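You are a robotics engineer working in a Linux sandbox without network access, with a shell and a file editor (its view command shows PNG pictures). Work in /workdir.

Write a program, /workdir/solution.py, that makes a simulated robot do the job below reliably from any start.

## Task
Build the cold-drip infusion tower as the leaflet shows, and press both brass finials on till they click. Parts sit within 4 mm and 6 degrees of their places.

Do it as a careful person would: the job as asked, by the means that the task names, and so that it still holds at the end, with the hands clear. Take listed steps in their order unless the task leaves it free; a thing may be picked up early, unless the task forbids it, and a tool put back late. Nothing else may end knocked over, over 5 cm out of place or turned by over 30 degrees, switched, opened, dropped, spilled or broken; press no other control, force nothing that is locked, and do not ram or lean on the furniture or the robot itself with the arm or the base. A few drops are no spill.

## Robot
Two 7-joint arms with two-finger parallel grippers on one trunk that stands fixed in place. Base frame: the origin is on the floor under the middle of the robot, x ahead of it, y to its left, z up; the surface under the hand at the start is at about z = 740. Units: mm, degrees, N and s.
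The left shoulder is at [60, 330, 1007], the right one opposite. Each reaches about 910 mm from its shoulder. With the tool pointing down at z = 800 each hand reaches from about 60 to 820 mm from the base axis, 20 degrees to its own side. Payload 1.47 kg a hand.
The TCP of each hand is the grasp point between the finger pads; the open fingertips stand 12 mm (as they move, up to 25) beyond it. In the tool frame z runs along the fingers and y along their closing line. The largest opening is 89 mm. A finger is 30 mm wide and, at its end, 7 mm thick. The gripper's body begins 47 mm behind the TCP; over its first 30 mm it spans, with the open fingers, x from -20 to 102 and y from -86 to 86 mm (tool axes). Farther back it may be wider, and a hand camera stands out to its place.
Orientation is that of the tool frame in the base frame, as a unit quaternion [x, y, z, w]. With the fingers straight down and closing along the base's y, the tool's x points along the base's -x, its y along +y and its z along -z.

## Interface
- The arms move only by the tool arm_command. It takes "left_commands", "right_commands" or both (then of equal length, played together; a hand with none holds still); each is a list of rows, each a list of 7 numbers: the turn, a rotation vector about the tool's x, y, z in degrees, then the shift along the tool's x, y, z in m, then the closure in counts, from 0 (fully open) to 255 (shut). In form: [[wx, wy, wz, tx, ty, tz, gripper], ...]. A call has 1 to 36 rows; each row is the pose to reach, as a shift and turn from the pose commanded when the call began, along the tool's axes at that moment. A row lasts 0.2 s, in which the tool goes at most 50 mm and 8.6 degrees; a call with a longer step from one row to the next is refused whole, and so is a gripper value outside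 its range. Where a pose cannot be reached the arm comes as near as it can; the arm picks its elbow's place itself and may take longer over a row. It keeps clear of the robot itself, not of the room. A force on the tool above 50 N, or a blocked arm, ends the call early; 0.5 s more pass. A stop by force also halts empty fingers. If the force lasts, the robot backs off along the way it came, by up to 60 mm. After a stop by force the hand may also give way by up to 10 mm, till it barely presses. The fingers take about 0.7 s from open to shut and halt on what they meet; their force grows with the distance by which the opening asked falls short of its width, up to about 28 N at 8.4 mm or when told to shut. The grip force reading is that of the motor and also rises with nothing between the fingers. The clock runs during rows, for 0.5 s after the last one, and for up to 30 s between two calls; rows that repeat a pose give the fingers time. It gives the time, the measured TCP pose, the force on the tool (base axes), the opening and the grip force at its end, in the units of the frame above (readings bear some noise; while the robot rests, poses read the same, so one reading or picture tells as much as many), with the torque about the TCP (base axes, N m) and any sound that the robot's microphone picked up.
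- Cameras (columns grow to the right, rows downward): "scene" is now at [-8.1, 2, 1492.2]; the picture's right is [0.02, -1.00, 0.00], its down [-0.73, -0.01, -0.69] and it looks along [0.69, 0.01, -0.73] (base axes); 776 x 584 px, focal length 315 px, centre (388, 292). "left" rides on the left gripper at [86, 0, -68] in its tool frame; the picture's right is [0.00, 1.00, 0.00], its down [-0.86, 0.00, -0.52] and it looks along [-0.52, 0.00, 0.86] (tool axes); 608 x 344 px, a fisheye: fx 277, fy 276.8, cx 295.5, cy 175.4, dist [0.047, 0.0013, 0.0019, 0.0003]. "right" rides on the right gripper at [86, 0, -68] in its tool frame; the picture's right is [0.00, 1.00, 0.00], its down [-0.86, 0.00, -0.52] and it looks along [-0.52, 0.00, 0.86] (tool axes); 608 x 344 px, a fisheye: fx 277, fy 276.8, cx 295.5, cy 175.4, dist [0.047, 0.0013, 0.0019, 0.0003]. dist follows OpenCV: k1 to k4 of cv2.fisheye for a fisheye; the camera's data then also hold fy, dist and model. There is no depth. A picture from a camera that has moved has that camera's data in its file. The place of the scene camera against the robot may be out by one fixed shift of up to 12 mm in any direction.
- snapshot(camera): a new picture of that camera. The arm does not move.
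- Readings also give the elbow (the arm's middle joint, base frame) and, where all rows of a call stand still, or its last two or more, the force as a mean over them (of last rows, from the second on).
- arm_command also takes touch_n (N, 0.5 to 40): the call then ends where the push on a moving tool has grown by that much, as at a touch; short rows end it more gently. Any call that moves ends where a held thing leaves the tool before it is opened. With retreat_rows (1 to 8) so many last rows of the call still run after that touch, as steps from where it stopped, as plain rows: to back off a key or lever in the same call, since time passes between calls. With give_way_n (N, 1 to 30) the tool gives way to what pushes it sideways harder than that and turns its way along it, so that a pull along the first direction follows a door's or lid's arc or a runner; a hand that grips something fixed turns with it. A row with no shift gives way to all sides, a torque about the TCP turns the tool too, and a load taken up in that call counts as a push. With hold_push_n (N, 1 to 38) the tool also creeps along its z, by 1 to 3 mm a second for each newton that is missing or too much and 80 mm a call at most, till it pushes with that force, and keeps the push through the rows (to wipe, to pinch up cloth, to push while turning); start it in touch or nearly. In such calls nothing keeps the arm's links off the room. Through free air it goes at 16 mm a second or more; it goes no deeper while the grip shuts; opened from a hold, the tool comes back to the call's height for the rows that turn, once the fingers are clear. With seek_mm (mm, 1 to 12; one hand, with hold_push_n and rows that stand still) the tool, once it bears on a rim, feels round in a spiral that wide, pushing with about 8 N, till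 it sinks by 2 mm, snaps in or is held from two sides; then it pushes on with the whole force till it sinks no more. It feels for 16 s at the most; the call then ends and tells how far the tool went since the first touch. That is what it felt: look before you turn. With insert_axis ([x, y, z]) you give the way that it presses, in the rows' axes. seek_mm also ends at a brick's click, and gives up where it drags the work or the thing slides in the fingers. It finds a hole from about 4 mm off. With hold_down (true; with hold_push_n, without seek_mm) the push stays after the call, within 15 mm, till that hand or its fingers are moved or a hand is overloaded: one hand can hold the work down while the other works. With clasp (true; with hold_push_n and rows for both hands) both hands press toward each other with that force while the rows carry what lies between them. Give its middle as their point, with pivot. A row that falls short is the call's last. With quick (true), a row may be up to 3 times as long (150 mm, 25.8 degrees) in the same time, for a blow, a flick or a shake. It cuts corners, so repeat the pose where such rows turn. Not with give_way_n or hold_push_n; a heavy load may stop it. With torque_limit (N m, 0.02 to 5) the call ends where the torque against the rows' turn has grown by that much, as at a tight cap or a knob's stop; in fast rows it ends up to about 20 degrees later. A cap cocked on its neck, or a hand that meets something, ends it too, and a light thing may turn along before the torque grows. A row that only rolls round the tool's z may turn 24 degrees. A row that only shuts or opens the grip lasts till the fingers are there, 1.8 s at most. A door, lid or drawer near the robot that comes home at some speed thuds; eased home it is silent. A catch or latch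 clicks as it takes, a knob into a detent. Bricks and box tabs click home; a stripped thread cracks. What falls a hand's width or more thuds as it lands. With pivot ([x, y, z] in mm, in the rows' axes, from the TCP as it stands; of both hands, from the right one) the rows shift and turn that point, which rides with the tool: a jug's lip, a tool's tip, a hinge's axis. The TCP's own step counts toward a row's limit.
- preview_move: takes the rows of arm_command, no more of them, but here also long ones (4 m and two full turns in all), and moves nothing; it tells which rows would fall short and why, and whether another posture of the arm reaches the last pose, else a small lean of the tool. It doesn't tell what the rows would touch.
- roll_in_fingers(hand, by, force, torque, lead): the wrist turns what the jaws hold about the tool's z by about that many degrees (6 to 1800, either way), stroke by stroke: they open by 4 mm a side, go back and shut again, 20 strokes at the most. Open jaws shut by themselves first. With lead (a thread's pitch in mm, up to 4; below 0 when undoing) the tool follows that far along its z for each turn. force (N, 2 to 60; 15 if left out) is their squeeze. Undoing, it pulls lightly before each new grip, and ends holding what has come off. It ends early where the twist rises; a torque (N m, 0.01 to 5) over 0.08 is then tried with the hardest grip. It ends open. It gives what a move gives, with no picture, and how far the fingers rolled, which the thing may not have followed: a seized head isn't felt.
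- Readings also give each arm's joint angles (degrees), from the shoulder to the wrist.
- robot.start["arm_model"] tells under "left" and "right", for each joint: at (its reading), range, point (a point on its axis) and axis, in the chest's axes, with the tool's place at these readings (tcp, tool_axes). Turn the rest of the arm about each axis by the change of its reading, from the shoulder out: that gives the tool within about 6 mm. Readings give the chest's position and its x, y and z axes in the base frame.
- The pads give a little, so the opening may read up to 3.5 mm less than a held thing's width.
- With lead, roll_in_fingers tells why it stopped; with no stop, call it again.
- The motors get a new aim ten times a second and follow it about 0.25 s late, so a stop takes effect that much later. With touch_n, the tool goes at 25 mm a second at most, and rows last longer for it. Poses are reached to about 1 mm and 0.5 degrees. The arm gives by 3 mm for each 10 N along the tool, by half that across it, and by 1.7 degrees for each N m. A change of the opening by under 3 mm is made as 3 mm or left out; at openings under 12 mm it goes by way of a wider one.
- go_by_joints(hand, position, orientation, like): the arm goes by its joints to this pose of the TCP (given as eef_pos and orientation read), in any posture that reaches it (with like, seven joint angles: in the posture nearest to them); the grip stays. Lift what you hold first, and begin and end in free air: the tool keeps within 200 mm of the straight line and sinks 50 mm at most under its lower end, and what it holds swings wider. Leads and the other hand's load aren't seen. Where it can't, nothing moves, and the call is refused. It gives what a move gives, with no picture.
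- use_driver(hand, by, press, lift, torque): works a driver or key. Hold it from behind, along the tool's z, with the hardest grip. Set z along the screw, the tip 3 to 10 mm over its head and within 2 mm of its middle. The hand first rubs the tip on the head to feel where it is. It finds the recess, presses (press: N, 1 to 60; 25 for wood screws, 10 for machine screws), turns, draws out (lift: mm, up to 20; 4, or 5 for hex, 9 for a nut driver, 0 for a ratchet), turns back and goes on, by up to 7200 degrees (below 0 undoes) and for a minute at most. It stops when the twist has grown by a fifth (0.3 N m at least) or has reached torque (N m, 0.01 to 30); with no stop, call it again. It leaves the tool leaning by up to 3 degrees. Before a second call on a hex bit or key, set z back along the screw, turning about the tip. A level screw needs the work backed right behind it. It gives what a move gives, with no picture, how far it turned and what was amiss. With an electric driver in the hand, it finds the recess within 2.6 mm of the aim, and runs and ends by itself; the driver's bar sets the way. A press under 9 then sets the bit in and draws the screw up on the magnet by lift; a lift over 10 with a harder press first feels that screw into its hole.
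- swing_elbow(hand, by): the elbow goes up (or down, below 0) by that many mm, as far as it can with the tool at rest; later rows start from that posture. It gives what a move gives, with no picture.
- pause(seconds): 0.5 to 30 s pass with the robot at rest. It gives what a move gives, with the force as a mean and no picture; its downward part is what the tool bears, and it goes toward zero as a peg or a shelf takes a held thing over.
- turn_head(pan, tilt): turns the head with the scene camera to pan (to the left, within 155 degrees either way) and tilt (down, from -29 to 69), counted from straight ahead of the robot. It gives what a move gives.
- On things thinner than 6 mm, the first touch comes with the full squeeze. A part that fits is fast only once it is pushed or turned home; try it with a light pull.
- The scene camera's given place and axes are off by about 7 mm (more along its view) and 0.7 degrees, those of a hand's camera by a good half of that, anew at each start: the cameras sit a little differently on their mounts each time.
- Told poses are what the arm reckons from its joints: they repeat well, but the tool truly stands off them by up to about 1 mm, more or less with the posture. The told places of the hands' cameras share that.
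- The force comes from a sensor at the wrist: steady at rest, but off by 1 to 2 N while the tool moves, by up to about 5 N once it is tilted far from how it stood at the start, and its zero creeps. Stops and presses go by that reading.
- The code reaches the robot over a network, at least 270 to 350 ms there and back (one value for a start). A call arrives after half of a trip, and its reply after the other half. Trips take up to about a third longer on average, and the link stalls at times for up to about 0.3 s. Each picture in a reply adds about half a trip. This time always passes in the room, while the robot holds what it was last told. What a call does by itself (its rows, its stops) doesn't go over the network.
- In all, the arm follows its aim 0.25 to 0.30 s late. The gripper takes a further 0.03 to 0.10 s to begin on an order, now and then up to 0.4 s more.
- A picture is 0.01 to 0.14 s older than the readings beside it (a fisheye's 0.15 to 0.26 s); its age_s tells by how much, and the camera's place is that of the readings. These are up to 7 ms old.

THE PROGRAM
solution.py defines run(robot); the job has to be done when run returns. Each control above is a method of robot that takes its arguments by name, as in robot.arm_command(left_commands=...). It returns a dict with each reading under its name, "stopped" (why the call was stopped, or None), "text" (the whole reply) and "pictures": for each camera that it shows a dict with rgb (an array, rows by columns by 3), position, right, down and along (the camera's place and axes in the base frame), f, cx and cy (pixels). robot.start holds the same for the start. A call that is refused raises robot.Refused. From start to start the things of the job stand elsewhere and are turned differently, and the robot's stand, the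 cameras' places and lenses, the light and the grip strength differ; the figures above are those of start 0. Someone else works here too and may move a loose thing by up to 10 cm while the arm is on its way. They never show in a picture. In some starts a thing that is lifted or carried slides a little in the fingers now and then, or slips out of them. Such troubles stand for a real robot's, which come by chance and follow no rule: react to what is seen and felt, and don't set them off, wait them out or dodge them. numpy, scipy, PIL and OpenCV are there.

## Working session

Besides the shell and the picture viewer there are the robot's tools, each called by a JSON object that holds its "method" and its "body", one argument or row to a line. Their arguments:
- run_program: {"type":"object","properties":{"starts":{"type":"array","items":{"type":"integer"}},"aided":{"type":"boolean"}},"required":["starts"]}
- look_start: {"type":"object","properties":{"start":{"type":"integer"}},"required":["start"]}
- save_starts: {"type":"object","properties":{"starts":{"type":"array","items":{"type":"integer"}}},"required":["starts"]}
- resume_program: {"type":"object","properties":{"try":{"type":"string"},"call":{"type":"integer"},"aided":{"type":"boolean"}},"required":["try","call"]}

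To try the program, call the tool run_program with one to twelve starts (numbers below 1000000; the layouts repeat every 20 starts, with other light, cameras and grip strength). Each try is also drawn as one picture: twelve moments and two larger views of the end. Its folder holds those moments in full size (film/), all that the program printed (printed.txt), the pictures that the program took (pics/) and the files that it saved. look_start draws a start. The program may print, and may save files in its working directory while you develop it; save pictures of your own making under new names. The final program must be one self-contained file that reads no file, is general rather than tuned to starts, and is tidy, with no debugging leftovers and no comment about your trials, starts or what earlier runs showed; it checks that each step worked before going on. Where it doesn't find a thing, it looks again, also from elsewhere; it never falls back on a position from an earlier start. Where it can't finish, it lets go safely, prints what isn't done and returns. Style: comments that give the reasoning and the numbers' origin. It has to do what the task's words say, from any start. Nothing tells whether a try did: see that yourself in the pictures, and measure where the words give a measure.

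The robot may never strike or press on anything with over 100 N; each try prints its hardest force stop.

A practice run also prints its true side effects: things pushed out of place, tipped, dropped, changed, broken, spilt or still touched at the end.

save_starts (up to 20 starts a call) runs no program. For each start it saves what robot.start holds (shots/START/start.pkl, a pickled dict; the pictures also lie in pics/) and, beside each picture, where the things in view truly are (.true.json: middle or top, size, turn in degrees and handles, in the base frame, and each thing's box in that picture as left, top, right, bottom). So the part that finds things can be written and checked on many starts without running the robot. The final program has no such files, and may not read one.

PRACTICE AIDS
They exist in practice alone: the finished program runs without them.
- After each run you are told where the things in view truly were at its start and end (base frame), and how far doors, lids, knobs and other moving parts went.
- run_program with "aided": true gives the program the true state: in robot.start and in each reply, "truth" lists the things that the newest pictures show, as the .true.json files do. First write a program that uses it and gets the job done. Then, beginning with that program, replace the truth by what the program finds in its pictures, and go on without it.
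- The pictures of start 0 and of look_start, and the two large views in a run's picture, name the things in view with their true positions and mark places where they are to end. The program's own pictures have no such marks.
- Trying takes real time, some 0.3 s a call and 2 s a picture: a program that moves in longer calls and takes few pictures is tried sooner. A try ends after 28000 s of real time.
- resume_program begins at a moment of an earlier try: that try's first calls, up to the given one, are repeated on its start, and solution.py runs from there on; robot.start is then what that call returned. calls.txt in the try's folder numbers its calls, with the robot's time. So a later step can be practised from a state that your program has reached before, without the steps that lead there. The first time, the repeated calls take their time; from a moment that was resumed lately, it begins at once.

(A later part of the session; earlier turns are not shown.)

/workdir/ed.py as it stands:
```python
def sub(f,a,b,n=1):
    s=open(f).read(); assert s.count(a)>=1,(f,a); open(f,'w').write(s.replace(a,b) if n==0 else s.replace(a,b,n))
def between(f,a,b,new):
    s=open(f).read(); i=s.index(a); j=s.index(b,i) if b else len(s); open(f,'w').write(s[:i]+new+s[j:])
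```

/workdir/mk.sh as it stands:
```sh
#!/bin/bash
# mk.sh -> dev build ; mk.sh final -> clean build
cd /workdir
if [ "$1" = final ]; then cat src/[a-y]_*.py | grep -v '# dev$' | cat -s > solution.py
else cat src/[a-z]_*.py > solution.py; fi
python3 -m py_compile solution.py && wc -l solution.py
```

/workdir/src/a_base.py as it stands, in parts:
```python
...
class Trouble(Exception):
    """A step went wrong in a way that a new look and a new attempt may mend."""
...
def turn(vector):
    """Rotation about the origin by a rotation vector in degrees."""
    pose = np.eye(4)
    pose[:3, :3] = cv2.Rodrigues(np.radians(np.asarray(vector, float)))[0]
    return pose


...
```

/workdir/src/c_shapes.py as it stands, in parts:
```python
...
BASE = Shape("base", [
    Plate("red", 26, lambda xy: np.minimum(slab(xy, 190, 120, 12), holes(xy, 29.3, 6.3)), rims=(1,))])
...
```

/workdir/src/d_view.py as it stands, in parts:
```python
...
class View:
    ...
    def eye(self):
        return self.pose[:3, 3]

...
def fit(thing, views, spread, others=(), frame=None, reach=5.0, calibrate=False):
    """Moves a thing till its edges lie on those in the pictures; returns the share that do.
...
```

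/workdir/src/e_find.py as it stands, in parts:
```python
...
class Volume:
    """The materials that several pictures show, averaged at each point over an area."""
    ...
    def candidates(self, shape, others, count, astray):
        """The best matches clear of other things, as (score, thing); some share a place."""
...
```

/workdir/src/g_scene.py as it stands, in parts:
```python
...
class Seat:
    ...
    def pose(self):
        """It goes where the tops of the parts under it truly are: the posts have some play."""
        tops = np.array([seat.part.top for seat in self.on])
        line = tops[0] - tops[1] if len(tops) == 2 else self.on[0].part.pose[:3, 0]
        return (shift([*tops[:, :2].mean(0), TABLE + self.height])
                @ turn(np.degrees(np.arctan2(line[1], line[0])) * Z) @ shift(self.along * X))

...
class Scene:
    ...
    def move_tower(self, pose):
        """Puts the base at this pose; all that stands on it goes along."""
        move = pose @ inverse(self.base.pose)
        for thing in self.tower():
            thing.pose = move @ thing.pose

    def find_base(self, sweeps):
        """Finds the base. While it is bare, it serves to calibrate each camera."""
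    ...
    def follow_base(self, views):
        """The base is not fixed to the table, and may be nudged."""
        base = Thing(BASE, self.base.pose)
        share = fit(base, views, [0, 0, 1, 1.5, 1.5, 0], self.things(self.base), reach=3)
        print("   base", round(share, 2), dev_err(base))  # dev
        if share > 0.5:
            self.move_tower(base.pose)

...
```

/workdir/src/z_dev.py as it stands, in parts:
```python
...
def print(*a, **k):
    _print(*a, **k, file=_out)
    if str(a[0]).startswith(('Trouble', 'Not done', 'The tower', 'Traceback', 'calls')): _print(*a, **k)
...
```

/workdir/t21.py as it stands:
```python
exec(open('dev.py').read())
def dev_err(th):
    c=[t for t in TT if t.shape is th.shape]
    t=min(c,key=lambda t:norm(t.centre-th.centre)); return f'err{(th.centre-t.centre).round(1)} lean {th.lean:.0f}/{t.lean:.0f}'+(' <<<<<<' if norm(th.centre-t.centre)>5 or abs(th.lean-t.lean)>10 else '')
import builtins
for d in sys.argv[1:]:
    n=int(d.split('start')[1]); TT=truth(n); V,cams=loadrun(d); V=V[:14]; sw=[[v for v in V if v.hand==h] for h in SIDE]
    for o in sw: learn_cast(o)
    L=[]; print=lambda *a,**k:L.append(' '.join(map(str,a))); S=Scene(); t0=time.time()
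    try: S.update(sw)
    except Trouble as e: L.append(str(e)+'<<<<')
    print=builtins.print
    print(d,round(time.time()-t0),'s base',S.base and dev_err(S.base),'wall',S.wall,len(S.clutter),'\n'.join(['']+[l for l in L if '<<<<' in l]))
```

View /workdir/v/a.png

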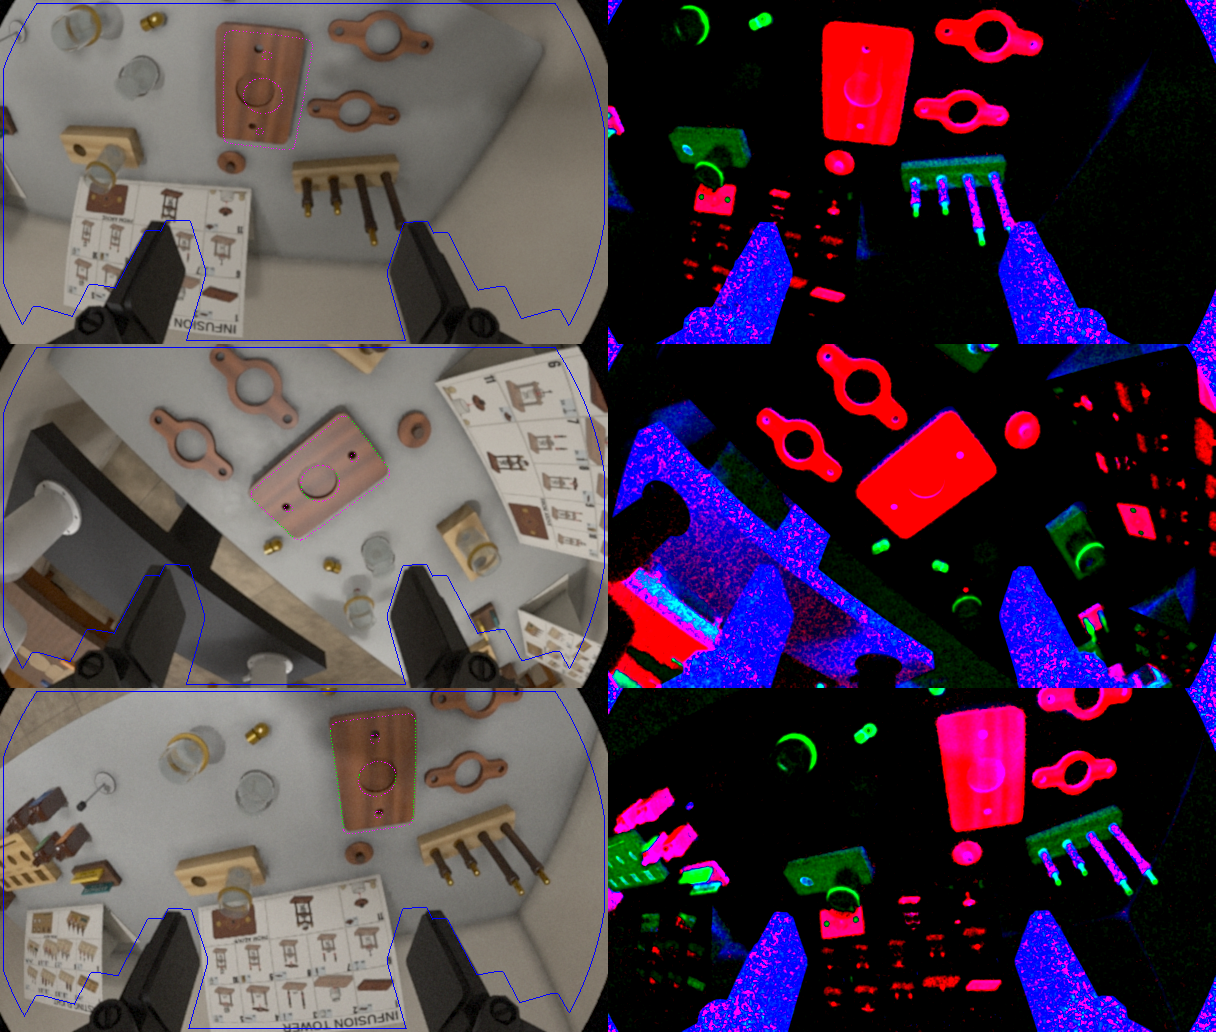

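```bash
cd /workdir && python3 - <<'E'
from ed import *
f='src/g_scene.py'
between(f,'    def find_base','    def follow_base','''    def find_base(self, sweeps):
        """Finds the base. The first time, when it is bare, it serves to calibrate each camera."""
        views = sum(sweeps, [])
        for _, base in Volume(views).candidates(BASE, [], 5, astray=False):
            shares = []
            for own in sweeps:
                if not self.base:
                    own[0].camera.correction = np.eye(4)
                for reach in (10, 4):
                    share = fit(base, own, [0, 0, 8, 10, 10, 0], reach=reach, calibrate=not self.base)
                shares.append(share)
            print("  base", shares, dev_err(base))  # dev
            if min(shares) > (0.3 if self.base else 0.5):
                break
        else:
            raise Trouble("the tower's base is not to be seen")
        if self.base:
            # Its two ends are alike, so the nearer heading is kept.
            self.move_tower(base.pose @ turn(180 * Z * (base.pose[:3, 0] @ self.base.pose[:3, 0] < 0)))
            self.follow_base(views)
        else:
            self.seats[0].part = base

''')
E
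sed -i "s/if '<<<<' in l/if '<<<<' in l or l.startswith('  base')/" t21.py
(python3 t21.py runs/020_start4[4-7] runs/020_start49 runs/019_start2* > v/a.txt 2>&1 &) ; python3 t21.py runs/020_start48 runs/020_start4[0-3] runs/019_start3*; sleep 8; cat v/a.txt
```

```text
runs/020_start48 28 s base err[-1.1  0.7 -0. ] lean 0/0 wall 494.0 18290 
  base [np.float64(0.8270538301042861), np.float64(0.8466773935451145)] err[-1.1  0.7 -0. ] lean 0/0
runs/020_start40 36 s base err[ 0.5 -0.  -0. ] lean 0/0 wall 494.0 19503 
  base [np.float64(0.860083491469461), np.float64(0.8874371665735572)] err[ 0.5 -0.  -0. ] lean 0/0
runs/020_start41 35 s base err[ 1.8 -0.3  0. ] lean 0/0 wall 542.0 20164 
  base [np.float64(0.8878471105562817), np.float64(0.8954747672867263)] err[ 1.8 -0.3  0. ] lean 0/0
runs/020_start42 30 s base err[-0.4  0.7 -0. ] lean 0/0 wall 492.0 20550 
  base [np.float64(0.8356236942980588), np.float64(0.8844295704937051)] err[-0.4  0.7 -0. ] lean 0/0
runs/020_start43 36 s base err[-0.2  0.6 -0. ] lean 0/0 wall 646.0 19369 
  base [np.float64(0.8341263604522855), np.float64(0.8726974559862177)] err[-0.2  0.6 -0. ] lean 0/0
runs/019_start34 42 s base err[-0.9  0.8 -0. ] lean 0/0 wall 494.0 17851 
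  base [np.float64(0.8963139281726898), np.float64(0.8702460792054489)] err[-0.9  0.8 -0. ] lean 0/0
runs/019_start37 36 s base err[-0.7 -1.3 -0. ] lean 0/0 wall 492.0 16170 
  base [np.float64(0.8625009730978183), np.float64(0.8722451595952511)] err[-0.7 -1.3 -0. ] lean 0/0
```

```bash
cd /workdir && sleep 30; cat v/a.txt; ./mk.sh
```

```text
runs/020_start44 40 s base err[ 0.5 -1.5 -0. ] lean 0/0 wall 594.0 20899 
  base [np.float64(0.8726027857905133), np.float64(0.8877447426958834)] err[ 0.5 -1.5 -0. ] lean 0/0
runs/020_start45 35 s base err[ 0.1  0.8 -0. ] lean 0/0 wall 494.0 21115 
  base [np.float64(0.8836930490898324), np.float64(0.8271745787600143)] err[ 0.1  0.8 -0. ] lean 0/0
runs/020_start46 37 s base err[ 0.3 -0.6  0. ] lean 0/0 wall 542.0 16158 
  base [np.float64(0.8479829612288776), np.float64(0.9089737672262854)] err[ 0.3 -0.6  0. ] lean 0/0
runs/020_start47 31 s base err[-0.4 -1.1  0. ] lean 0/0 wall 490.0 16788 
  base [np.float64(0.8982049251101848), np.float64(0.8614410137072219)] err[-0.4 -1.1  0. ] lean 0/0
runs/020_start49 50 s base err[-1.9 -0.2 -0. ] lean 0/0 wall 496.0 19498 
  base [np.float64(0.8081068475473387), np.float64(0.8348208369389168)] err[-1.9 -0.2 -0. ] lean 0/0
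runs/019_start20 35 s base err[ 0.2 -0.1 -0. ] lean 0/0 wall 492.0 19054 
  base [np.float64(0.8756056147361181), np.float64(0.8487643394728429)] err[ 0.2 -0.1 -0. ] lean 0/0
runs/019_start21 28 s base err[ 1.  -0.3 -0. ] lean 0/0 wall 542.0 19874 
  base [np.float64(0.8894125856742567), np.float64(0.9067174059686023)] err[ 1.  -0.3 -0. ] lean 0/0
1792 solution.py
```

{"method": "run_program", "body": {
  "starts": [50,51,52,53,54,55,56,57,58,59],
  "aided": true
}}

```text
start 50: the program ran to its end; ended at 357 s after 126 calls; force stops 0; side effects: tw finial1 is still touched; picture: runs/022_start50/film.png
truly, at the start (base frame, mm): tower base middle [439.0, 17.0, 753.0], turned -85.0 degrees; long post middle [551.0, 360.0, 832.0], turned -85.0 degrees; short post middle [561.0, 261.0, 801.0], turned -85.0 degrees; ring shelf middle [267.0, 330.0, 746.0], turned 115.0 degrees; long post middle [556.0, 311.0, 832.0], turned -85.0 degrees; short post middle [565.0, 211.0, 801.0], turned -85.0 degrees; ring shelf middle [434.0, 430.0, 746.0], turned -111.0 degrees; infusion chamber middle [518.0, -140.0, 808.0], turned -90.0 degrees; steel filter middle [543.0, -347.0, 783.0], turned -101.0 degrees; drip reservoir middle [668.0, -264.0, 785.0], turned 16.0 degrees; wooden lid middle [337.0, -214.0, 753.0], turned -93.0 degrees; catch flask middle [299.0, 65.0, 773.0], turned 85.0 degrees; brass finial middle [473.0, 200.0, 751.0], turned -22.0 degrees; brass finial middle [552.0, -2.0, 751.0], turned -87.0 degrees; post holder middle [558.0, 286.0, 753.0], turned -85.0 degrees; glassware holder middle [518.0, -185.0, 757.0], turned -90.0 degrees
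truly, at the end (base frame, mm): tower base middle [439.0, 17.0, 753.0], turned -85.0 degrees; long post middle [551.0, 360.0, 832.0], turned -85.0 degrees; short post middle [561.0, 261.0, 801.0], turned -85.0 degrees; ring shelf middle [267.0, 330.0, 746.0], turned 115.0 degrees; long post middle [556.0, 311.0, 832.0], turned -85.0 degrees; short post middle [565.0, 211.0, 801.0], turned -85.0 degrees; ring shelf middle [434.0, 430.0, 746.0], turned -111.0 degrees; infusion chamber middle [518.0, -140.0, 808.0], turned -90.0 degrees; steel filter middle [543.0, -347.0, 783.0], turned -101.0 degrees; drip reservoir middle [668.0, -264.0, 785.0], turned 16.0 degrees; wooden lid middle [337.0, -214.0, 753.0], turned -93.0 degrees; catch flask middle [442.0, 21.0, 797.0], turned 88.0 degrees; brass finial middle [423.0, 243.0, 751.0], turned 68.0 degrees; brass finial middle [326.0, -330.0, 1129.0], turned -85.0 degrees; anise extract bottle middle [308.0, -450.0, 784.0], turned -96.0 degrees; peach concentrate bottle middle [398.0, -450.0, 784.0], turned -87.0 degrees
Trouble: the catch flask has slipped out of the fingers.
Trouble: the finial can't be brought to its place as it is held.
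Trouble: there is nowhere to set the finial down.
Trouble: there is nowhere to set the finial down.
Trouble: there is nowhere to set the finial down.
Trouble: there is nowhere to set the finial down.
Trouble: there is nowhere to set the finial down.
Not done: long post, long post, ring shelf, infusion chamber, steel filter, short post, short post, ring shelf, finial, finial, drip reservoir, wooden lid.
calls 126 cpu 150

start 51: the program ran to its end; ended at 614 s after 281 calls; force stops 0; side effects: none; picture: runs/022_start51/film.png
truly, at the start (base frame, mm): tower base middle [535.0, 132.0, 753.0], turned -177.0 degrees; long post middle [704.0, 401.0, 832.0], turned -84.0 degrees; short post middle [715.0, 301.0, 801.0], turned -84.0 degrees; ring shelf middle [428.0, 369.0, 746.0], turned -98.0 degrees; long post middle [710.0, 351.0, 832.0], turned -84.0 degrees; short post middle [720.0, 252.0, 801.0], turned -84.0 degrees; ring shelf middle [577.0, 306.0, 746.0], turned -110.0 degrees; infusion chamber middle [664.0, -89.0, 808.0], turned -94.0 degrees; steel filter middle [381.0, 4.0, 783.0], turned -82.0 degrees; drip reservoir middle [676.0, -324.0, 784.0], turned -67.0 degrees; wooden lid middle [396.0, -121.0, 753.0], turned -136.0 degrees; catch flask middle [539.0, -147.0, 773.0], turned 94.0 degrees; brass finial middle [509.0, -25.0, 751.0], turned 61.0 degrees; brass finial middle [481.0, 240.0, 751.0], turned -165.0 degrees; glassware holder middle [661.0, -134.0, 757.0], turned -94.0 degrees; anise extract bottle middle [458.0, -450.0, 784.0], turned -96.0 degrees
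truly, at the end (base frame, mm): tower base middle [535.0, 132.0, 753.0], turned -177.0 degrees; long post middle [471.0, 129.0, 832.0], turned -110.0 degrees; short post middle [599.0, 135.0, 947.0], turned -49.0 degrees; ring shelf middle [535.0, 131.0, 978.0], turned -177.0 degrees; long post middle [599.0, 136.0, 832.0], turned -50.0 degrees; short post middle [471.0, 128.0, 947.0], turned -156.0 degrees; ring shelf middle [535.0, 132.0, 894.0], turned -176.0 degrees; infusion chamber middle [535.0, 132.0, 876.0], turned -76.0 degrees; steel filter middle [534.0, 132.0, 889.0], turned -64.0 degrees; drip reservoir middle [534.0, 132.0, 981.0], turned 25.0 degrees; wooden lid middle [534.0, 132.0, 1032.0], turned -178.0 degrees; catch flask middle [535.0, 131.0, 790.0], turned 82.0 degrees; brass finial middle [599.0, 135.0, 1001.0], turned -17.0 degrees; brass finial middle [471.0, 128.0, 1001.0], turned 151.0 degrees; anise extract bottle middle [458.0, -450.0, 784.0], turned -96.0 degrees; raspberry concentrate bottle middle [458.0, -540.0, 784.0], turned -83.0 degrees
The tower is built.
calls 281 cpu 88

start 52: the program ran to its end; ended at 1111 s after 552 calls; force stops 0; side effects: tw finial1 is still touched; picture: runs/022_start52/film.png
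truly, at the start (base frame, mm): tower base middle [403.0, -29.0, 753.0], turned -88.0 degrees; long post middle [534.0, 321.0, 832.0], turned -101.0 degrees; short post middle [514.0, 223.0, 801.0], turned -101.0 degrees; ring shelf middle [290.0, 192.0, 746.0], turned -101.0 degrees; long post middle [524.0, 272.0, 832.0], turned -101.0 degrees; short post middle [505.0, 174.0, 801.0], turned -101.0 degrees; ring shelf middle [413.0, 187.0, 746.0], turned -90.0 degrees; infusion chamber middle [481.0, -249.0, 808.0], turned -84.0 degrees; steel filter middle [273.0, -157.0, 783.0], turned 11.0 degrees; drip reservoir middle [277.0, -384.0, 785.0], turned 107.0 degrees; wooden lid middle [297.0, -251.0, 753.0], turned -109.0 degrees; catch flask middle [261.0, 40.0, 773.0], turned -137.0 degrees; brass finial middle [360.0, -170.0, 751.0], turned 143.0 degrees; brass finial middle [506.0, -30.0, 751.0], turned -143.0 degrees; post holder middle [519.0, 248.0, 753.0], turned -101.0 degrees; glassware holder middle [486.0, -293.0, 757.0], turned -84.0 degrees
truly, at the end (base frame, mm): tower base middle [403.0, -29.0, 753.0], turned -88.0 degrees; long post middle [401.0, 35.0, 832.0], turned 156.0 degrees; short post middle [406.0, -92.0, 948.0], turned -144.0 degrees; ring shelf middle [403.0, -29.0, 978.0], turned -88.0 degrees; long post middle [406.0, -93.0, 833.0], turned -160.0 degrees; short post middle [401.0, 35.0, 947.0], turned -114.0 degrees; ring shelf middle [404.0, -29.0, 894.0], turned -88.0 degrees; infusion chamber middle [403.0, -29.0, 876.0], turned -66.0 degrees; steel filter middle [404.0, -29.0, 889.0], turned 43.0 degrees; drip reservoir middle [277.0, -384.0, 785.0], turned 107.0 degrees; wooden lid middle [297.0, -251.0, 753.0], turned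 -109.0 degrees; catch flask middle [403.0, -30.0, 790.0], turned -149.0 degrees; brass finial middle [401.0, 35.0, 1001.0], turned -59.0 degrees; brass finial middle [309.0, -330.0, 1124.0], turned 91.0 degrees; glassware holder middle [486.0, -293.0, 757.0], turned -84.0 degrees; anise extract bottle middle [308.0, -550.0, 784.0], turned -96.0 degrees
Trouble: it does not show how the finial sits in the fingers.
Trouble: the finial does not go into its place.
Trouble: the finial does not go into its place.
Trouble: the finial does not go into its place.
Trouble: the finial does not go into its place.
Trouble: the finial does not go into its place.
Trouble: the finial does not go into its place.
Not done: finial, drip reservoir, wooden lid.
calls 552 cpu 135

start 53: the program ran to its end; ended at 266 s after 124 calls; force stops 0; side effects: tw finial1 is still touched; picture: runs/022_start53/film.png
truly, at the start (base frame, mm): tower base middle [618.0, 10.0, 753.0], turned -90.0 degrees; long post middle [748.0, 381.0, 832.0], turned -83.0 degrees; short post middle [760.0, 282.0, 801.0], turned -83.0 degrees; ring shelf middle [474.0, 225.0, 746.0], turned -112.0 degrees; long post middle [754.0, 332.0, 832.0], turned -83.0 degrees; short post middle [766.0, 232.0, 801.0], turned -83.0 degrees; ring shelf middle [625.0, 260.0, 746.0], turned 70.0 degrees; infusion chamber middle [728.0, -221.0, 808.0], turned -78.0 degrees; steel filter middle [581.0, -140.0, 783.0], turned -84.0 degrees; drip reservoir middle [760.0, 14.0, 784.0], turned 63.0 degrees; wooden lid middle [485.0, -347.0, 753.0], turned 155.0 degrees; catch flask middle [477.0, -240.0, 773.0], turned 53.0 degrees; brass finial middle [513.0, -106.0, 751.0], turned -130.0 degrees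; brass finial middle [713.0, -102.0, 751.0], turned 59.0 degrees
truly, at the end (base frame, mm): tower base middle [618.0, 10.0, 753.0], turned -90.0 degrees; long post middle [748.0, 381.0, 832.0], turned -83.0 degrees; short post middle [760.0, 282.0, 801.0], turned -83.0 degrees; ring shelf middle [474.0, 225.0, 746.0], turned -112.0 degrees; long post middle [754.0, 332.0, 832.0], turned -83.0 degrees; short post middle [766.0, 232.0, 801.0], turned -83.0 degrees; ring shelf middle [625.0, 260.0, 746.0], turned 70.0 degrees; infusion chamber middle [728.0, -221.0, 808.0], turned -78.0 degrees; steel filter middle [581.0, -140.0, 783.0], turned -84.0 degrees; drip reservoir middle [760.0, 14.0, 784.0], turned 63.0 degrees; wooden lid middle [485.0, -347.0, 753.0], turned 155.0 degrees; catch flask middle [619.0, 10.0, 790.0], turned 39.0 degrees; brass finial middle [513.0, -106.0, 751.0], turned -130.0 degrees; brass finial middle [309.0, -330.0, 1126.0], turned 89.0 degrees; anise extract bottle middle [508.0, -500.0, 784.0], turned -96.0 degrees
Trouble: the finial does not go into its place.
Trouble: the finial can't be brought to its place as it is held.
Trouble: there is nowhere to set the finial down.
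Trouble: there is nowhere to set the finial down.
Trouble: there is nowhere to set the finial down.
Trouble: there is nowhere to set the finial down.
Trouble: there is nowhere to set the finial down.
Not done: long post, long post, ring shelf, infusion chamber, steel filter, short post, short post, ring shelf, finial, finial, drip reservoir, wooden lid.
calls 124 cpu 80

start 54: the program ran to its end; ended at 602 s after 281 calls; force stops 0; side effects: none; picture: runs/022_start54/film.png
truly, at the start (base frame, mm): tower base middle [528.0, 6.0, 753.0], turned -74.0 degrees; long post middle [691.0, 292.0, 832.0], turned -91.0 degrees; short post middle [689.0, 192.0, 801.0], turned -91.0 degrees; ring shelf middle [417.0, 250.0, 746.0], turned -151.0 degrees; long post middle [690.0, 242.0, 832.0], turned -91.0 degrees; short post middle [688.0, 142.0, 801.0], turned -91.0 degrees; ring shelf middle [576.0, 264.0, 746.0], turned -89.0 degrees; infusion chamber middle [707.0, -159.0, 808.0], turned -106.0 degrees; steel filter middle [604.0, -384.0, 783.0], turned -73.0 degrees; drip reservoir middle [488.0, -175.0, 784.0], turned -54.0 degrees; wooden lid middle [402.0, -273.0, 753.0], turned 115.0 degrees; catch flask middle [484.0, -416.0, 773.0], turned -110.0 degrees; brass finial middle [406.0, -131.0, 751.0], turned -108.0 degrees; brass finial middle [573.0, -251.0, 751.0], turned 3.0 degrees; post holder middle [689.0, 217.0, 753.0], turned -91.0 degrees; glassware holder middle [694.0, -203.0, 757.0], turned -106.0 degrees
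truly, at the end (base frame, mm): tower base middle [528.0, 6.0, 753.0], turned -74.0 degrees; long post middle [545.0, -56.0, 832.0], turned -143.0 degrees; short post middle [510.0, 67.0, 947.0], turned -46.0 degrees; ring shelf middle [528.0, 6.0, 978.0], turned 106.0 degrees; long post middle [510.0, 67.0, 832.0], turned -44.0 degrees; short post middle [545.0, -56.0, 947.0], turned -166.0 degrees; ring shelf middle [528.0, 5.0, 894.0], turned -75.0 degrees; infusion chamber middle [529.0, 6.0, 876.0], turned -90.0 degrees; steel filter middle [529.0, 5.0, 889.0], turned -58.0 degrees; drip reservoir middle [527.0, 6.0, 981.0], turned -22.0 degrees; wooden lid middle [527.0, 5.0, 1032.0], turned 145.0 degrees; catch flask middle [528.0, 5.0, 790.0], turned -72.0 degrees; brass finial middle [545.0, -56.0, 1001.0], turned -149.0 degrees; brass finial middle [510.0, 67.0, 1001.0], turned 68.0 degrees; anise extract bottle middle [458.0, -550.0, 784.0], turned -96.0 degrees
The tower is built.
calls 281 cpu 100

start 55: the program ran to its end; ended at 869 s after 400 calls; force stops 0; side effects: none; picture: runs/022_start55/film.png
truly, at the start (base frame, mm): tower base middle [582.0, -52.0, 753.0], turned 86.0 degrees; long post middle [582.0, 335.0, 832.0], turned -89.0 degrees; short post middle [584.0, 235.0, 801.0], turned -89.0 degrees; ring shelf middle [343.0, 150.0, 746.0], turned -102.0 degrees; long post middle [583.0, 285.0, 832.0], turned -89.0 degrees; short post middle [585.0, 185.0, 801.0], turned -89.0 degrees; ring shelf middle [478.0, 188.0, 746.0], turned -105.0 degrees; infusion chamber middle [574.0, -284.0, 808.0], turned -95.0 degrees; steel filter middle [323.0, -136.0, 783.0], turned -120.0 degrees; drip reservoir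 middle [563.0, -482.0, 769.0], turned -4.0 degrees; wooden lid middle [347.0, -416.0, 753.0], turned -115.0 degrees; catch flask middle [392.0, -269.0, 773.0], turned -119.0 degrees; brass finial middle [393.0, -104.0, 751.0], turned -172.0 degrees; brass finial middle [443.0, -191.0, 751.0], turned -175.0 degrees; post holder middle [584.0, 260.0, 753.0], turned -89.0 degrees; infusion tower leaflet middle [772.0, 63.0, 873.0], turned -88.0 degrees
truly, at the end (base frame, mm): tower base middle [582.0, -52.0, 753.0], turned 86.0 degrees; long post middle [578.0, -116.0, 832.0], turned -138.0 degrees; short post middle [578.0, -115.0, 947.0], turned -123.0 degrees; ring shelf middle [582.0, -51.0, 978.0], turned -94.0 degrees; long post middle [587.0, 12.0, 832.0], turned -48.0 degrees; short post middle [587.0, 12.0, 947.0], turned -45.0 degrees; ring shelf middle [583.0, -52.0, 894.0], turned -94.0 degrees; infusion chamber middle [583.0, -51.0, 876.0], turned -69.0 degrees; steel filter middle [583.0, -52.0, 889.0], turned -109.0 degrees; drip reservoir middle [582.0, -51.0, 981.0], turned -169.0 degrees; wooden lid middle [582.0, -51.0, 1032.0], turned -75.0 degrees; catch flask middle [583.0, -52.0, 790.0], turned -108.0 degrees; brass finial middle [578.0, -115.0, 1001.0], turned -156.0 degrees; brass finial middle [587.0, 12.0, 1001.0], turned 56.0 degrees; anise extract bottle middle [358.0, -550.0, 784.0], turned -96.0 degrees; peach concentrate bottle middle [448.0, -550.0, 784.0], turned -87.0 degrees
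Trouble: the ring shelf does not show where it stood.
Trouble: the ring shelf does not show where it stood.
Trouble: the drip reservoir does not seem to sit in its place.
The tower is built.
calls 400 cpu 150

start 56: the program ran to its end; ended at 285 s after 130 calls; force stops 0; side effects: tw finial1 is still touched; picture: runs/022_start56/film.png
truly, at the start (base frame, mm): tower base middle [373.0, -41.0, 753.0], turned 178.0 degrees; long post middle [599.0, 257.0, 832.0], turned -95.0 degrees; short post middle [590.0, 158.0, 801.0], turned -95.0 degrees; ring shelf middle [318.0, 209.0, 746.0], turned -44.0 degrees; long post middle [594.0, 207.0, 832.0], turned -95.0 degrees; short post middle [586.0, 108.0, 801.0], turned -95.0 degrees; ring shelf middle [476.0, 343.0, 746.0], turned -82.0 degrees; infusion chamber middle [583.0, -278.0, 808.0], turned -95.0 degrees; steel filter middle [568.0, -6.0, 783.0], turned 99.0 degrees; drip reservoir middle [560.0, -97.0, 784.0], turned 3.0 degrees; wooden lid middle [428.0, -370.0, 753.0], turned -52.0 degrees; catch flask middle [369.0, -257.0, 773.0], turned 147.0 degrees; brass finial middle [406.0, 62.0, 751.0], turned 11.0 degrees; brass finial middle [639.0, -121.0, 751.0], turned -57.0 degrees; post holder middle [592.0, 182.0, 753.0], turned -95.0 degrees; glassware holder middle [579.0, -323.0, 757.0], turned -95.0 degrees
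truly, at the end (base frame, mm): tower base middle [373.0, -41.0, 753.0], turned 178.0 degrees; long post middle [599.0, 257.0, 832.0], turned -95.0 degrees; short post middle [590.0, 158.0, 801.0], turned -95.0 degrees; ring shelf middle [318.0, 209.0, 746.0], turned -44.0 degrees; long post middle [594.0, 207.0, 832.0], turned -95.0 degrees; short post middle [586.0, 108.0, 801.0], turned -95.0 degrees; ring shelf middle [476.0, 343.0, 746.0], turned -82.0 degrees; infusion chamber middle [583.0, -278.0, 808.0], turned -95.0 degrees; steel filter middle [568.0, -6.0, 783.0], turned 99.0 degrees; drip reservoir middle [560.0, -97.0, 784.0], turned 3.0 degrees; wooden lid middle [428.0, -370.0, 753.0], turned -52.0 degrees; catch flask middle [372.0, -41.0, 790.0], turned 174.0 degrees; brass finial middle [406.0, 62.0, 751.0], turned 11.0 degrees; brass finial middle [317.0, -330.0, 1125.0], turned -90.0 degrees; anise extract bottle middle [358.0, -550.0, 784.0], turned -96.0 degrees; peach concentrate bottle middle [448.0, -550.0, 784.0], turned -87.0 degrees
Trouble: the finial does not go into its place.
Trouble: the finial can't be brought to its place as it is held.
Trouble: there is nowhere to set the finial down.
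Trouble: there is nowhere to set the finial down.
Trouble: there is nowhere to set the finial down.
Trouble: there is nowhere to set the finial down.
Trouble: there is nowhere to set the finial down.
Not done: long post, long post, ring shelf, infusion chamber, steel filter, short post, short post, ring shelf, finial, finial, drip reservoir, wooden lid.
calls 130 cpu 90

start 57: the program ran to its end; ended at 1121 s after 527 calls; force stops 0; side effects: tw finial0 is still touched; picture: runs/022_start57/film.png
truly, at the start (base frame, mm): tower base middle [688.0, -56.0, 753.0], turned -56.0 degrees; long post middle [760.0, 251.0, 832.0], turned -96.0 degrees; short post middle [750.0, 151.0, 801.0], turned -96.0 degrees; ring shelf middle [445.0, 207.0, 746.0], turned -90.0 degrees; long post middle [755.0, 201.0, 832.0], turned -96.0 degrees; short post middle [745.0, 102.0, 801.0], turned -96.0 degrees; ring shelf middle [607.0, 168.0, 746.0], turned 42.0 degrees; infusion chamber middle [735.0, -277.0, 808.0], turned -83.0 degrees; steel filter middle [458.0, 32.0, 783.0], turned -51.0 degrees; drip reservoir middle [517.0, -68.0, 785.0], turned -115.0 degrees; wooden lid middle [558.0, -431.0, 753.0], turned -72.0 degrees; catch flask middle [527.0, -311.0, 773.0], turned -135.0 degrees; brass finial middle [445.0, 95.0, 751.0], turned -38.0 degrees; brass finial middle [456.0, -309.0, 751.0], turned 176.0 degrees
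truly, at the end (base frame, mm): tower base middle [688.0, -56.0, 753.0], turned -56.0 degrees; long post middle [653.0, -3.0, 832.0], turned -77.0 degrees; short post middle [653.0, -3.0, 947.0], turned -61.0 degrees; ring shelf middle [688.0, -56.0, 894.0], turned -56.0 degrees; long post middle [724.0, -110.0, 833.0], turned -91.0 degrees; short post middle [724.0, -110.0, 948.0], turned -137.0 degrees; ring shelf middle [689.0, -57.0, 978.0], turned -56.0 degrees; infusion chamber middle [688.0, -56.0, 876.0], turned -64.0 degrees; steel filter middle [688.0, -55.0, 889.0], turned -63.0 degrees; drip reservoir middle [517.0, -68.0, 785.0], turned -115.0 degrees; wooden lid middle [558.0, -431.0, 753.0], turned -72.0 degrees; catch flask middle [689.0, -56.0, 790.0], turned -101.0 degrees; brass finial middle [304.0, 331.0, 1125.0], turned 87.0 degrees; brass finial middle [653.0, -3.0, 1001.0], turned 50.0 degrees
Trouble: something is in the way of the finial.
Trouble: the ring shelf can't be brought to its place as it is held.
Trouble: no grasp brings the finial to its place.
Trouble: the finial does not go into its place.
Trouble: the finial does not go into its place.
Trouble: the finial does not go into its place.
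Trouble: the finial does not go into its place.
Not done: finial, drip reservoir, wooden lid.
calls 527 cpu 286

start 58: the program ran to its end; ended at 983 s after 493 calls; force stops 0; side effects: none; picture: runs/022_start58/film.png
truly, at the start (base frame, mm): tower base middle [562.0, -112.0, 753.0], turned 175.0 degrees; long post middle [707.0, 305.0, 832.0], turned -90.0 degrees; short post middle [708.0, 205.0, 801.0], turned -90.0 degrees; ring shelf middle [476.0, 113.0, 746.0], turned -30.0 degrees; long post middle [707.0, 255.0, 832.0], turned -90.0 degrees; short post middle [708.0, 155.0, 801.0], turned -90.0 degrees; ring shelf middle [600.0, 320.0, 746.0], turned 77.0 degrees; infusion chamber middle [685.0, -238.0, 808.0], turned -92.0 degrees; steel filter middle [708.0, 49.0, 783.0], turned -75.0 degrees; drip reservoir middle [615.0, -412.0, 784.0], turned 170.0 degrees; wooden lid middle [566.0, -263.0, 753.0], turned 119.0 degrees; catch flask middle [440.0, -425.0, 773.0], turned -13.0 degrees; brass finial middle [478.0, -236.0, 751.0], turned -33.0 degrees; brass finial middle [703.0, -146.0, 751.0], turned 55.0 degrees; glassware holder middle [683.0, -283.0, 757.0], turned -92.0 degrees; anise extract bottle middle [458.0, -550.0, 784.0], turned -96.0 degrees
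truly, at the end (base frame, mm): tower base middle [562.0, -112.0, 753.0], turned 175.0 degrees; long post middle [626.0, -118.0, 833.0], turned -116.0 degrees; short post middle [499.0, -106.0, 947.0], turned -65.0 degrees; ring shelf middle [562.0, -112.0, 894.0], turned -5.0 degrees; long post middle [499.0, -107.0, 833.0], turned -65.0 degrees; short post middle [626.0, -118.0, 947.0], turned -139.0 degrees; ring shelf middle [562.0, -112.0, 978.0], turned -5.0 degrees; infusion chamber middle [562.0, -111.0, 876.0], turned -82.0 degrees; steel filter middle [563.0, -112.0, 889.0], turned -95.0 degrees; drip reservoir middle [562.0, -112.0, 981.0], turned -149.0 degrees; wooden lid middle [562.0, -112.0, 1032.0], turned 129.0 degrees; catch flask middle [563.0, -112.0, 790.0], turned -4.0 degrees; brass finial middle [499.0, -106.0, 1001.0], turned -154.0 degrees; brass finial middle [626.0, -118.0, 1001.0], turned -130.0 degrees; anise extract bottle middle [458.0, -550.0, 784.0], turned -96.0 degrees
Trouble: it does not show how the finial sits in the fingers.
Trouble: the finial does not go into its place.
Trouble: the finial does not go into its place.
Trouble: the finial does not go into its place.
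The tower is built.
calls 493 cpu 146

start 59: the program ran to its end; ended at 599 s after 266 calls; force stops 0; side effects: none; picture: runs/022_start59/film.png
truly, at the start (base frame, mm): tower base middle [518.0, 29.0, 753.0], turned -37.0 degrees; long post middle [656.0, 360.0, 832.0], turned -98.0 degrees; short post middle [643.0, 261.0, 801.0], turned -98.0 degrees; ring shelf middle [370.0, 307.0, 746.0], turned -88.0 degrees; long post middle [650.0, 310.0, 832.0], turned -98.0 degrees; short post middle [636.0, 211.0, 801.0], turned -98.0 degrees; ring shelf middle [542.0, 359.0, 746.0], turned 84.0 degrees; infusion chamber middle [618.0, -140.0, 808.0], turned -90.0 degrees; steel filter middle [516.0, -120.0, 783.0], turned 168.0 degrees; drip reservoir middle [424.0, -193.0, 784.0], turned -77.0 degrees; wooden lid middle [527.0, -331.0, 753.0], turned -51.0 degrees; catch flask middle [348.0, -70.0, 773.0], turned 73.0 degrees; brass finial middle [544.0, 189.0, 751.0], turned -70.0 degrees; brass finial middle [361.0, 26.0, 751.0], turned -159.0 degrees; glassware holder middle [618.0, -185.0, 757.0], turned -90.0 degrees; post holder middle [646.0, 285.0, 753.0], turned -98.0 degrees
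truly, at the end (base frame, mm): tower base middle [518.0, 29.0, 753.0], turned -37.0 degrees; long post middle [467.0, 68.0, 832.0], turned 165.0 degrees; short post middle [568.0, -10.0, 947.0], turned -119.0 degrees; ring shelf middle [518.0, 29.0, 978.0], turned -37.0 degrees; long post middle [568.0, -10.0, 832.0], turned -135.0 degrees; short post middle [467.0, 67.0, 947.0], turned -60.0 degrees; ring shelf middle [517.0, 29.0, 894.0], turned -38.0 degrees; infusion chamber middle [518.0, 29.0, 876.0], turned -67.0 degrees; steel filter middle [518.0, 29.0, 889.0], turned -169.0 degrees; drip reservoir middle [517.0, 29.0, 981.0], turned -84.0 degrees; wooden lid middle [517.0, 29.0, 1032.0], turned -12.0 degrees; catch flask middle [518.0, 28.0, 790.0], turned 80.0 degrees; brass finial middle [568.0, -10.0, 1001.0], turned -22.0 degrees; brass finial middle [467.0, 67.0, 1001.0], turned 69.0 degrees; anise extract bottle middle [408.0, -450.0, 784.0], turned -96.0 degrees; peach concentrate bottle middle [498.0, -450.0, 784.0], turned -87.0 degrees
The tower is built.
calls 266 cpu 90
```

```bash
cd /workdir; for s in 53 56 50; do echo == $s; sed -n '/^PICK catch/,$p' runs/022_start$s/dev.txt | grep -v "survey\|   tower" | cut -c1-185 | head -48; done
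```

```text
== 53
PICK catch flask right 84.0 [15  0] [  2.   4.  10. 136.  -1.  40.  -2.] call 30
   look 0.47 moved [ 98.1 -10.   -0. ] False err[  3.3 -10.6  -0.2] lean 1.1/0
PICK catch flask right 87.0 [345   0] [ -1.  20.  10. 115.  -3.  46.  26.] call 33
   look 0.49 moved [-4.5 10.5  0. ] False err[-1.2 -0.1 -0.2] lean 1.0/0
PICK catch flask right 88.0 [45  0] [  0.  19.  10. 116.  -3.  45. -33.] call 36
   look 0.43 moved [ 0.7 -1.2  0. ] False err[-0.5 -1.2 -0.1] lean 0.3/0
   near 0.31 moved [-3.6 -2.6 -0. ] err[-4.1 -3.9 -0.2] lean 1.8/0 False
   grip 55.7 [-0.2  0.2 -0.   0.3  0.4 -0.2]
PLACE 66.0 255 [24. 39. 10. 87. -8. 55.  6.] call 44
    route right 2 short [0.0, 0.0] ends [25. 21.] tried 11
   held 0.45 [ 0.1  0.3  0.1  5.4  0.7 -1.5] before err[-4.5 -2.4  0.5] lean 0.2/2 after err[ 0.5 -0.3  2.1] lean 0.3/2
   base 0.5 err[-0.2 -1.   0. ] lean 0.0/0 dyaw 0.8
   on base 0.5 err[-0.2 -1.   0. ] lean 0.0/0 dyaw 0.8
   over (0, 0) [-1.3  0.1 -0.8] 
   down 3.1 True [-0.2  0.1 -0.5] 55.7 []
   set 0.48 [-0.6 -0.8 -0.   1.  -0.8  1. ] err[-0.7 -0.4  0.9] lean 1.0/0
SPOT 264.02611212185855 127.44439305085382 [[   0.8    0.6    0. ]
 [ 567.4 -270.6  751.1]]
PICK finial right 52.0 [ 0. 90.] [ 14.  56.  10.  57. -10.  67.  55.] call 52
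   look 0.77 moved [-1.  -1.  -0.4] False err[-0.6 -0.2 -0.2] lean 88.3/89
   near 0.76 moved [-0.8  0.5  0.2] err[-1.4  0.2  0. ] lean 89.1/89 False
   grip 22.7 [ 0.2 -0.1  0.1  0.4  0.   0.1]
PLACE 19.0 345 [ -1.  16.  10. 128. -30.  31.  -6.] call 61
    route right 2 short [0.0, 0.0] ends [ 2.9 25. ] tried 11
   swing -34 8.0 2.0
   held 0.21 [  0.  -34.    0.    7.3   1.1  -8.7] before err[-1.  -1.1 -0.2] lean 88.8/88 after err[ 3.8  5.5 11.5] lean 121.6/88
PLACE 47.0 15 [-13.  18.  10. 131.  69.  33. -99.] call 64
   swing 0 6.0 6.0
   held 0.16 [ 0.  -0.  -0.  -0.7  0.   0.7] before err[ 1.8 -3.9 13. ] lean 89.2/57 after err[ 1.5 -3.8 12.1] lean 89.2/57
   over (0, 0) [-0.1 -0.   0.3] 
   down 18.2 True [-0.5 -0.2  0.3] 22.7 []
   swing 0 7.0 7.0
   held 0.17 [ 0.   0.  -0.   1.4  0.  -0.7] before err[ 1.8 -3.9 12.5] lean 88.9/57 after err[ 2.6 -3.7 13.8] lean 88.9/57
   short 19.5
PLACE 48.0 15 [-13.  18.  10. 131.  69.  33. -99.] call 71
   swing 0 7.0 7.0
   held 0.18 [-0.   0.  -0.  -0.8 -0.   0.8] before err[ 2.7 -4.1 12.7] lean 88.9/57 after err[ 2.3 -4.  11.7] lean 88.9/57
   over (0, 0) [-0.  -0.1 -0.4] 
   down 18.3 True [-0.4 -0.2  0.1] 22.7 []
   swing 0 7.0 7.0
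   held 0.18 [ 0.   0.   0.   1.   0.1 -0.9] before err[ 1.9 -3.1 12.7] lean 88.6/57 after err[ 2.4 -3.2 14. ] lean 88.6/57
   short 19.5
PLACE 49.0 15 [-13.  18.  10. 131.  69.  33. -99.] call 77
   swing 0 7.0 7.0
   held 0.18 [ 0.  -0.  -0.  -1.1 -0.1  0.6] before err[ 3.4 -3.2 13.6] lean 89.0/57 after err[ 2.7 -3.3 12.6] lean 89.0/57
   over (2, 0) [ 0.4  0.5 -0.6] 
   down 18.5 True [0.1 0.  0.1] 22.7 []
   swing 0 7.0 7.0
== 56
PICK catch flask right 103.0 [15  0] [  4. -16.  10. 158.   5.  38.  -5.] call 30
   look 0.37 moved [-0.4  0.9  0. ] False err[ 1.   0.6 -0.1] lean 0.6/0
   near 0.33 moved [-2.4 -0.2  0. ] err[-1.4  0.4 -0.1] lean 0.7/0 False
   grip 55.1 [-0.3  0.1 -0.1  0.7 -0.6 -0.1]
PLACE 67.0 30 [ 33.   1.  10. 143.  -0.  36.  -0.] call 38
   held 0.48 [-0.4 -1.1 -0.   3.1 -0.4 -3.1] before err[-1.  -1.2 -0.7] lean 0.0/0 after err[1.1 1.3 2.3] lean 1.2/0
   base 0.43 err[-0.   0.4  0. ] lean 0.0/0 dyaw -1.1
   on base 0.43 err[-0.   0.4  0. ] lean 0.0/0 dyaw -1.1
   over (0, 0) [-0.   0.7  0.4] 
   down 3.4 True [ 0.1  0.3 -0.8] 55.1 []
   set 0.42 [-0.7  0.1 -0.  -0.3 -0.3  0.2] err[0.7 0.5 0. ] lean 0.7/0
SPOT inf 189.41492923693968 [[   0.2   -1.     0. ]
 [ 417.1 -203.7  751.1]]
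PICK finial right 169.0 [180. -80.] [ 10.  30.  10. 104.  -5.  39. -10.] call 45
    route right 2 short [0.0, 0.0] ends [ 5.9 14.7] tried 15
   look 0.55 moved [-1.9 -0.3 -0.4] False err[ 1.   1.1 -0. ] lean 87.0/89
   near 0.58 moved [-0.8 -0.4  0.3] err[0.2 0.7 0.2] lean 88.3/89 False
   grip 22.9 [-0.1 -1.3 -0.2  1.1  1.   0.8]
PLACE 25.0 345 [ -2.   9.  10. 133.   7.  53. -96.] call 53
    route right 2 short [0.0, 0.0] ends [17.4 25. ] tried 7
   swing -26 31.0 14.0
   held 0.77 [  0.  -26.    0.    6.8  -0.5  -5.1] before err[ 0.6 -0.4  0.3] lean 89.1/90 after err[0.1 5.  4. ] lean 64.0/90
PLACE 35.0 345 [ -15.   15.   10.  130.   30.   61. -121.] call 56
   swing 0 39.0 39.0
   held 0.97 [-0.  -0.  -0.   0.8  0.1  0.8] before err[0.6 2.1 5.7] lean 89.1/115 after err[0.4 3.1 5.5] lean 89.1/115
   over (0, 0) [-1.   0.7 -0.1] 
   down 14.1 True [-0.1 -0.8  0.5] 22.9 []
   swing 0 40.0 40.0
   held 1.0 [ 0.  -0.   0.  -0.3  0.2 -0.3] before err[0.3 3.1 5.5] lean 89.1/115 after err[0.6 2.7 5.6] lean 89.1/115
   short 14.2
PLACE 34.0 345 [ -15.   15.   10.  130.   30.   61. -121.] call 62
   swing 0 39.0 39.0
   held 0.97 [ 0.  -0.   0.   0.3 -0.   0.1] before err[1.1 3.1 5.2] lean 89.1/115 after err[1.  3.4 5.3] lean 89.1/115
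   over (0, 0) [-0.4  0.5 -0.8] 
   down 14.4 True [-0.1 -0.9  0.7] 22.9 []
   swing 0 37.0 37.0
   held 0.93 [ 0.   0.  -0.  -0.  -0.  -0.4] before err[1.1 3.4 5.7] lean 88.9/115 after err[1.3 3.2 6. ] lean 88.9/115
   short 14.7
PLACE 35.0 345 [ -15.   15.   10.  131.   30.   61. -121.] call 68
   swing 0 39.0 39.0
   held 0.96 [ 0.   0.  -0.   0.  -0.1  0.2] before err[1.3 3.4 6.2] lean 88.9/115 after err[1.1 3.5 6.1] lean 88.9/115
   over (2, 0) [-0.7  0.1  0.1] 
   down 14.3 True [-0.3 -0.7  0.8] 22.9 []
   swing 0 40.0 40.0
   held 1.0 [ 0.   0.  -0.  -0.  -0.  -0.5] before err[0.7 3.7 5.6] lean 88.9/115 after err[0.8 3.5 6. ] lean 88.9/115
   short 14.6
PLACE 35.0 345 [ -15.   15.   10.  131.   30.   61. -121.] call 74
   swing 0 38.0 38.0
== 50
PICK catch flask right 83.0 [60  0] [ 49.  10.  10. 129.  -2.  41.   1.] call 30
   look 0.38 moved [ 1.3 -1.5  0. ] False err[ 0.3 -2.3 -0.1] lean 0.3/0
   near 0.35 moved [-0.  -0.8 -0. ] err[ 0.3 -3.1 -0.2] lean 0.3/0 False
   grip 54.7 [ 0.3  0.6 -0.   1.3 -0.7 -0.4]
PLACE 64.0 255 [ 32.  15.  10. 125.  -4.  40.  -5.] call 38
Trouble: the catch flask has slipped out of the fingers.
  base [np.float64(0.886898577909055), np.float64(0.8361120287565558)] err[-0.8 -0.4 -0. ] lean 0.0/0 dyaw -0.3
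   base 0.85 err[-0.3 -0.5 -0. ] lean 0.0/0 dyaw -0.2
PICK catch flask left 204.0 [-0. 65.] [ 63.   6.  10. 135. -35.  49. -54.] call 70
   look 0.55 moved [ 0.6  1.2 -0.2] False err[0.1 0.2 0. ] lean 90.9/90
   near 0.46 moved [-0.3 -0.   1. ] err[-0.2  0.2  1. ] lean 91.3/90 False
   grip 55.4 [ 0.2  0.6 -0.   0.1 -0.4  1.4]
PLACE 163.0 270 [  55.   17.   10.  141. -100.   62.  155.] call 78
  [refused] go_by_joints it found no way there; nothing moved
   held 0.44 [ 0.2 16.3  0.  -0.6 -0.6 15.1] before err[ 0.1 -0.3  0.3] lean 0.2/1 after err[10.9  1.3 -6.9] lean 16.4/1
   base 0.71 err[-0.7 -1.  -0. ] lean 0.0/0 dyaw 0.0
   on base 0.71 err[-0.7 -1.  -0. ] lean 0.0/0 dyaw 0.0
PLACE 44.0 135 [   7.   30.   10.  107.   42.   72. -137.] call 83
   held 0.5 [ 0.6 -2.   0.7 -0.3 -0.1 -0.7] before err[-4.8 -7.6 -9.3] lean 0.1/15 after err[-4.6 -7.2 -9.1] lean 2.1/15
   base 0.8 err[ 0.8  0.7 -0. ] lean 0.0/0 dyaw 0.0
   on base 0.8 err[0.8 0.7 0. ] lean 0.0/0 dyaw 0.0
   over (0, 0) [-0.2  0.5 -0. ] 
   down -0.6 True [-0.2  0.4  1.1] 55.4 []
   set 0.34 [ 0.2  1.   0.1  0.  -2.   1.1] err[-0.2 -2.5 -6.1] lean 1.0/20
SPOT 210.2508656009067 128.4977710647574 [[  0.9  -0.3   0. ]
 [404.5 245.6 751.1]]
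PICK finial left 62.0 [-0. 90.] [  8.   6.  10. 135.   0.  39. -95.] call 91
   look 0.84 moved [ 0.3  0.6 -0.6] False err[ 0.2  1.  -0.4] lean 87.9/89
   near 0.75 moved [-0.   0.2  0.7] err[0.2 1.2 0.3] lean 88.8/89 False
   grip 22.7 [ 0.2  0.5 -0.3  0.1 -0.  -0.1]
PLACE 28.0 15 [ 10.  -5.  10. 153. -27.  33.  23.] call 99
   swing 0 35.0 35.0
   held 0.88 [-0.   0.  -0.   0.3  0.6 -0.5] before err[-0.6  0.5  0.6] lean 89.2/90 after err[-0.6 -0.3  0.9] lean 89.2/90
   over (0, 0) [ 0.2 -0.1 -0.1] 
   down 2.9 True [-0.5  0.4  0.5] 22.7 []
   put [ 1.8  1.9 -0.5] err[-1.2 -1.1 -0.1] lean 88.4/89
SPOT inf 142.42480392770477 [[  0.9  -0.3   0. ]
 [324.5 185.6 751.1]]
PICK finial right 73.0 [180. -90.] [25. 32. 10. 97. -6. 52. 35.] call 107
   look 0.61 moved [-2.1 -1.4 -0.8] False err[-2.2 -1.2 -0.6] lean 86.2/89
   near 0.61 moved [-0.9  0.2 -0.3] err[-3.1 -1.  -0.9] lean 88.2/89 False
   grip 22.7 [ 0.  -2.1  0.3  1.4  1.3 -0.1]
PLACE 36.0 15 [ 47.  26.  10. 116.  -9.  23. -96.] call 115
   swing 18 31.0 17.0
   held 0.79 [-0.  18.   0.   8.2  0.6 -6.9] before err[ 3.9 -1.3 -1.6] lean 89.0/88 after err[-4.4  0.1  6.3] lean 106.4/88
PLACE 26.0 15 [ 51.  27.  10. 114. -50.  30. -56.] call 118
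   swing 0 30.0 30.0
   held 0.74 [ 0.  -0.  -0.   0.4  0.  -0.4] before err[-5.5  1.1  4.5] lean 89.1/70 after err[-6.   1.3  4.8] lean 89.1/70
```

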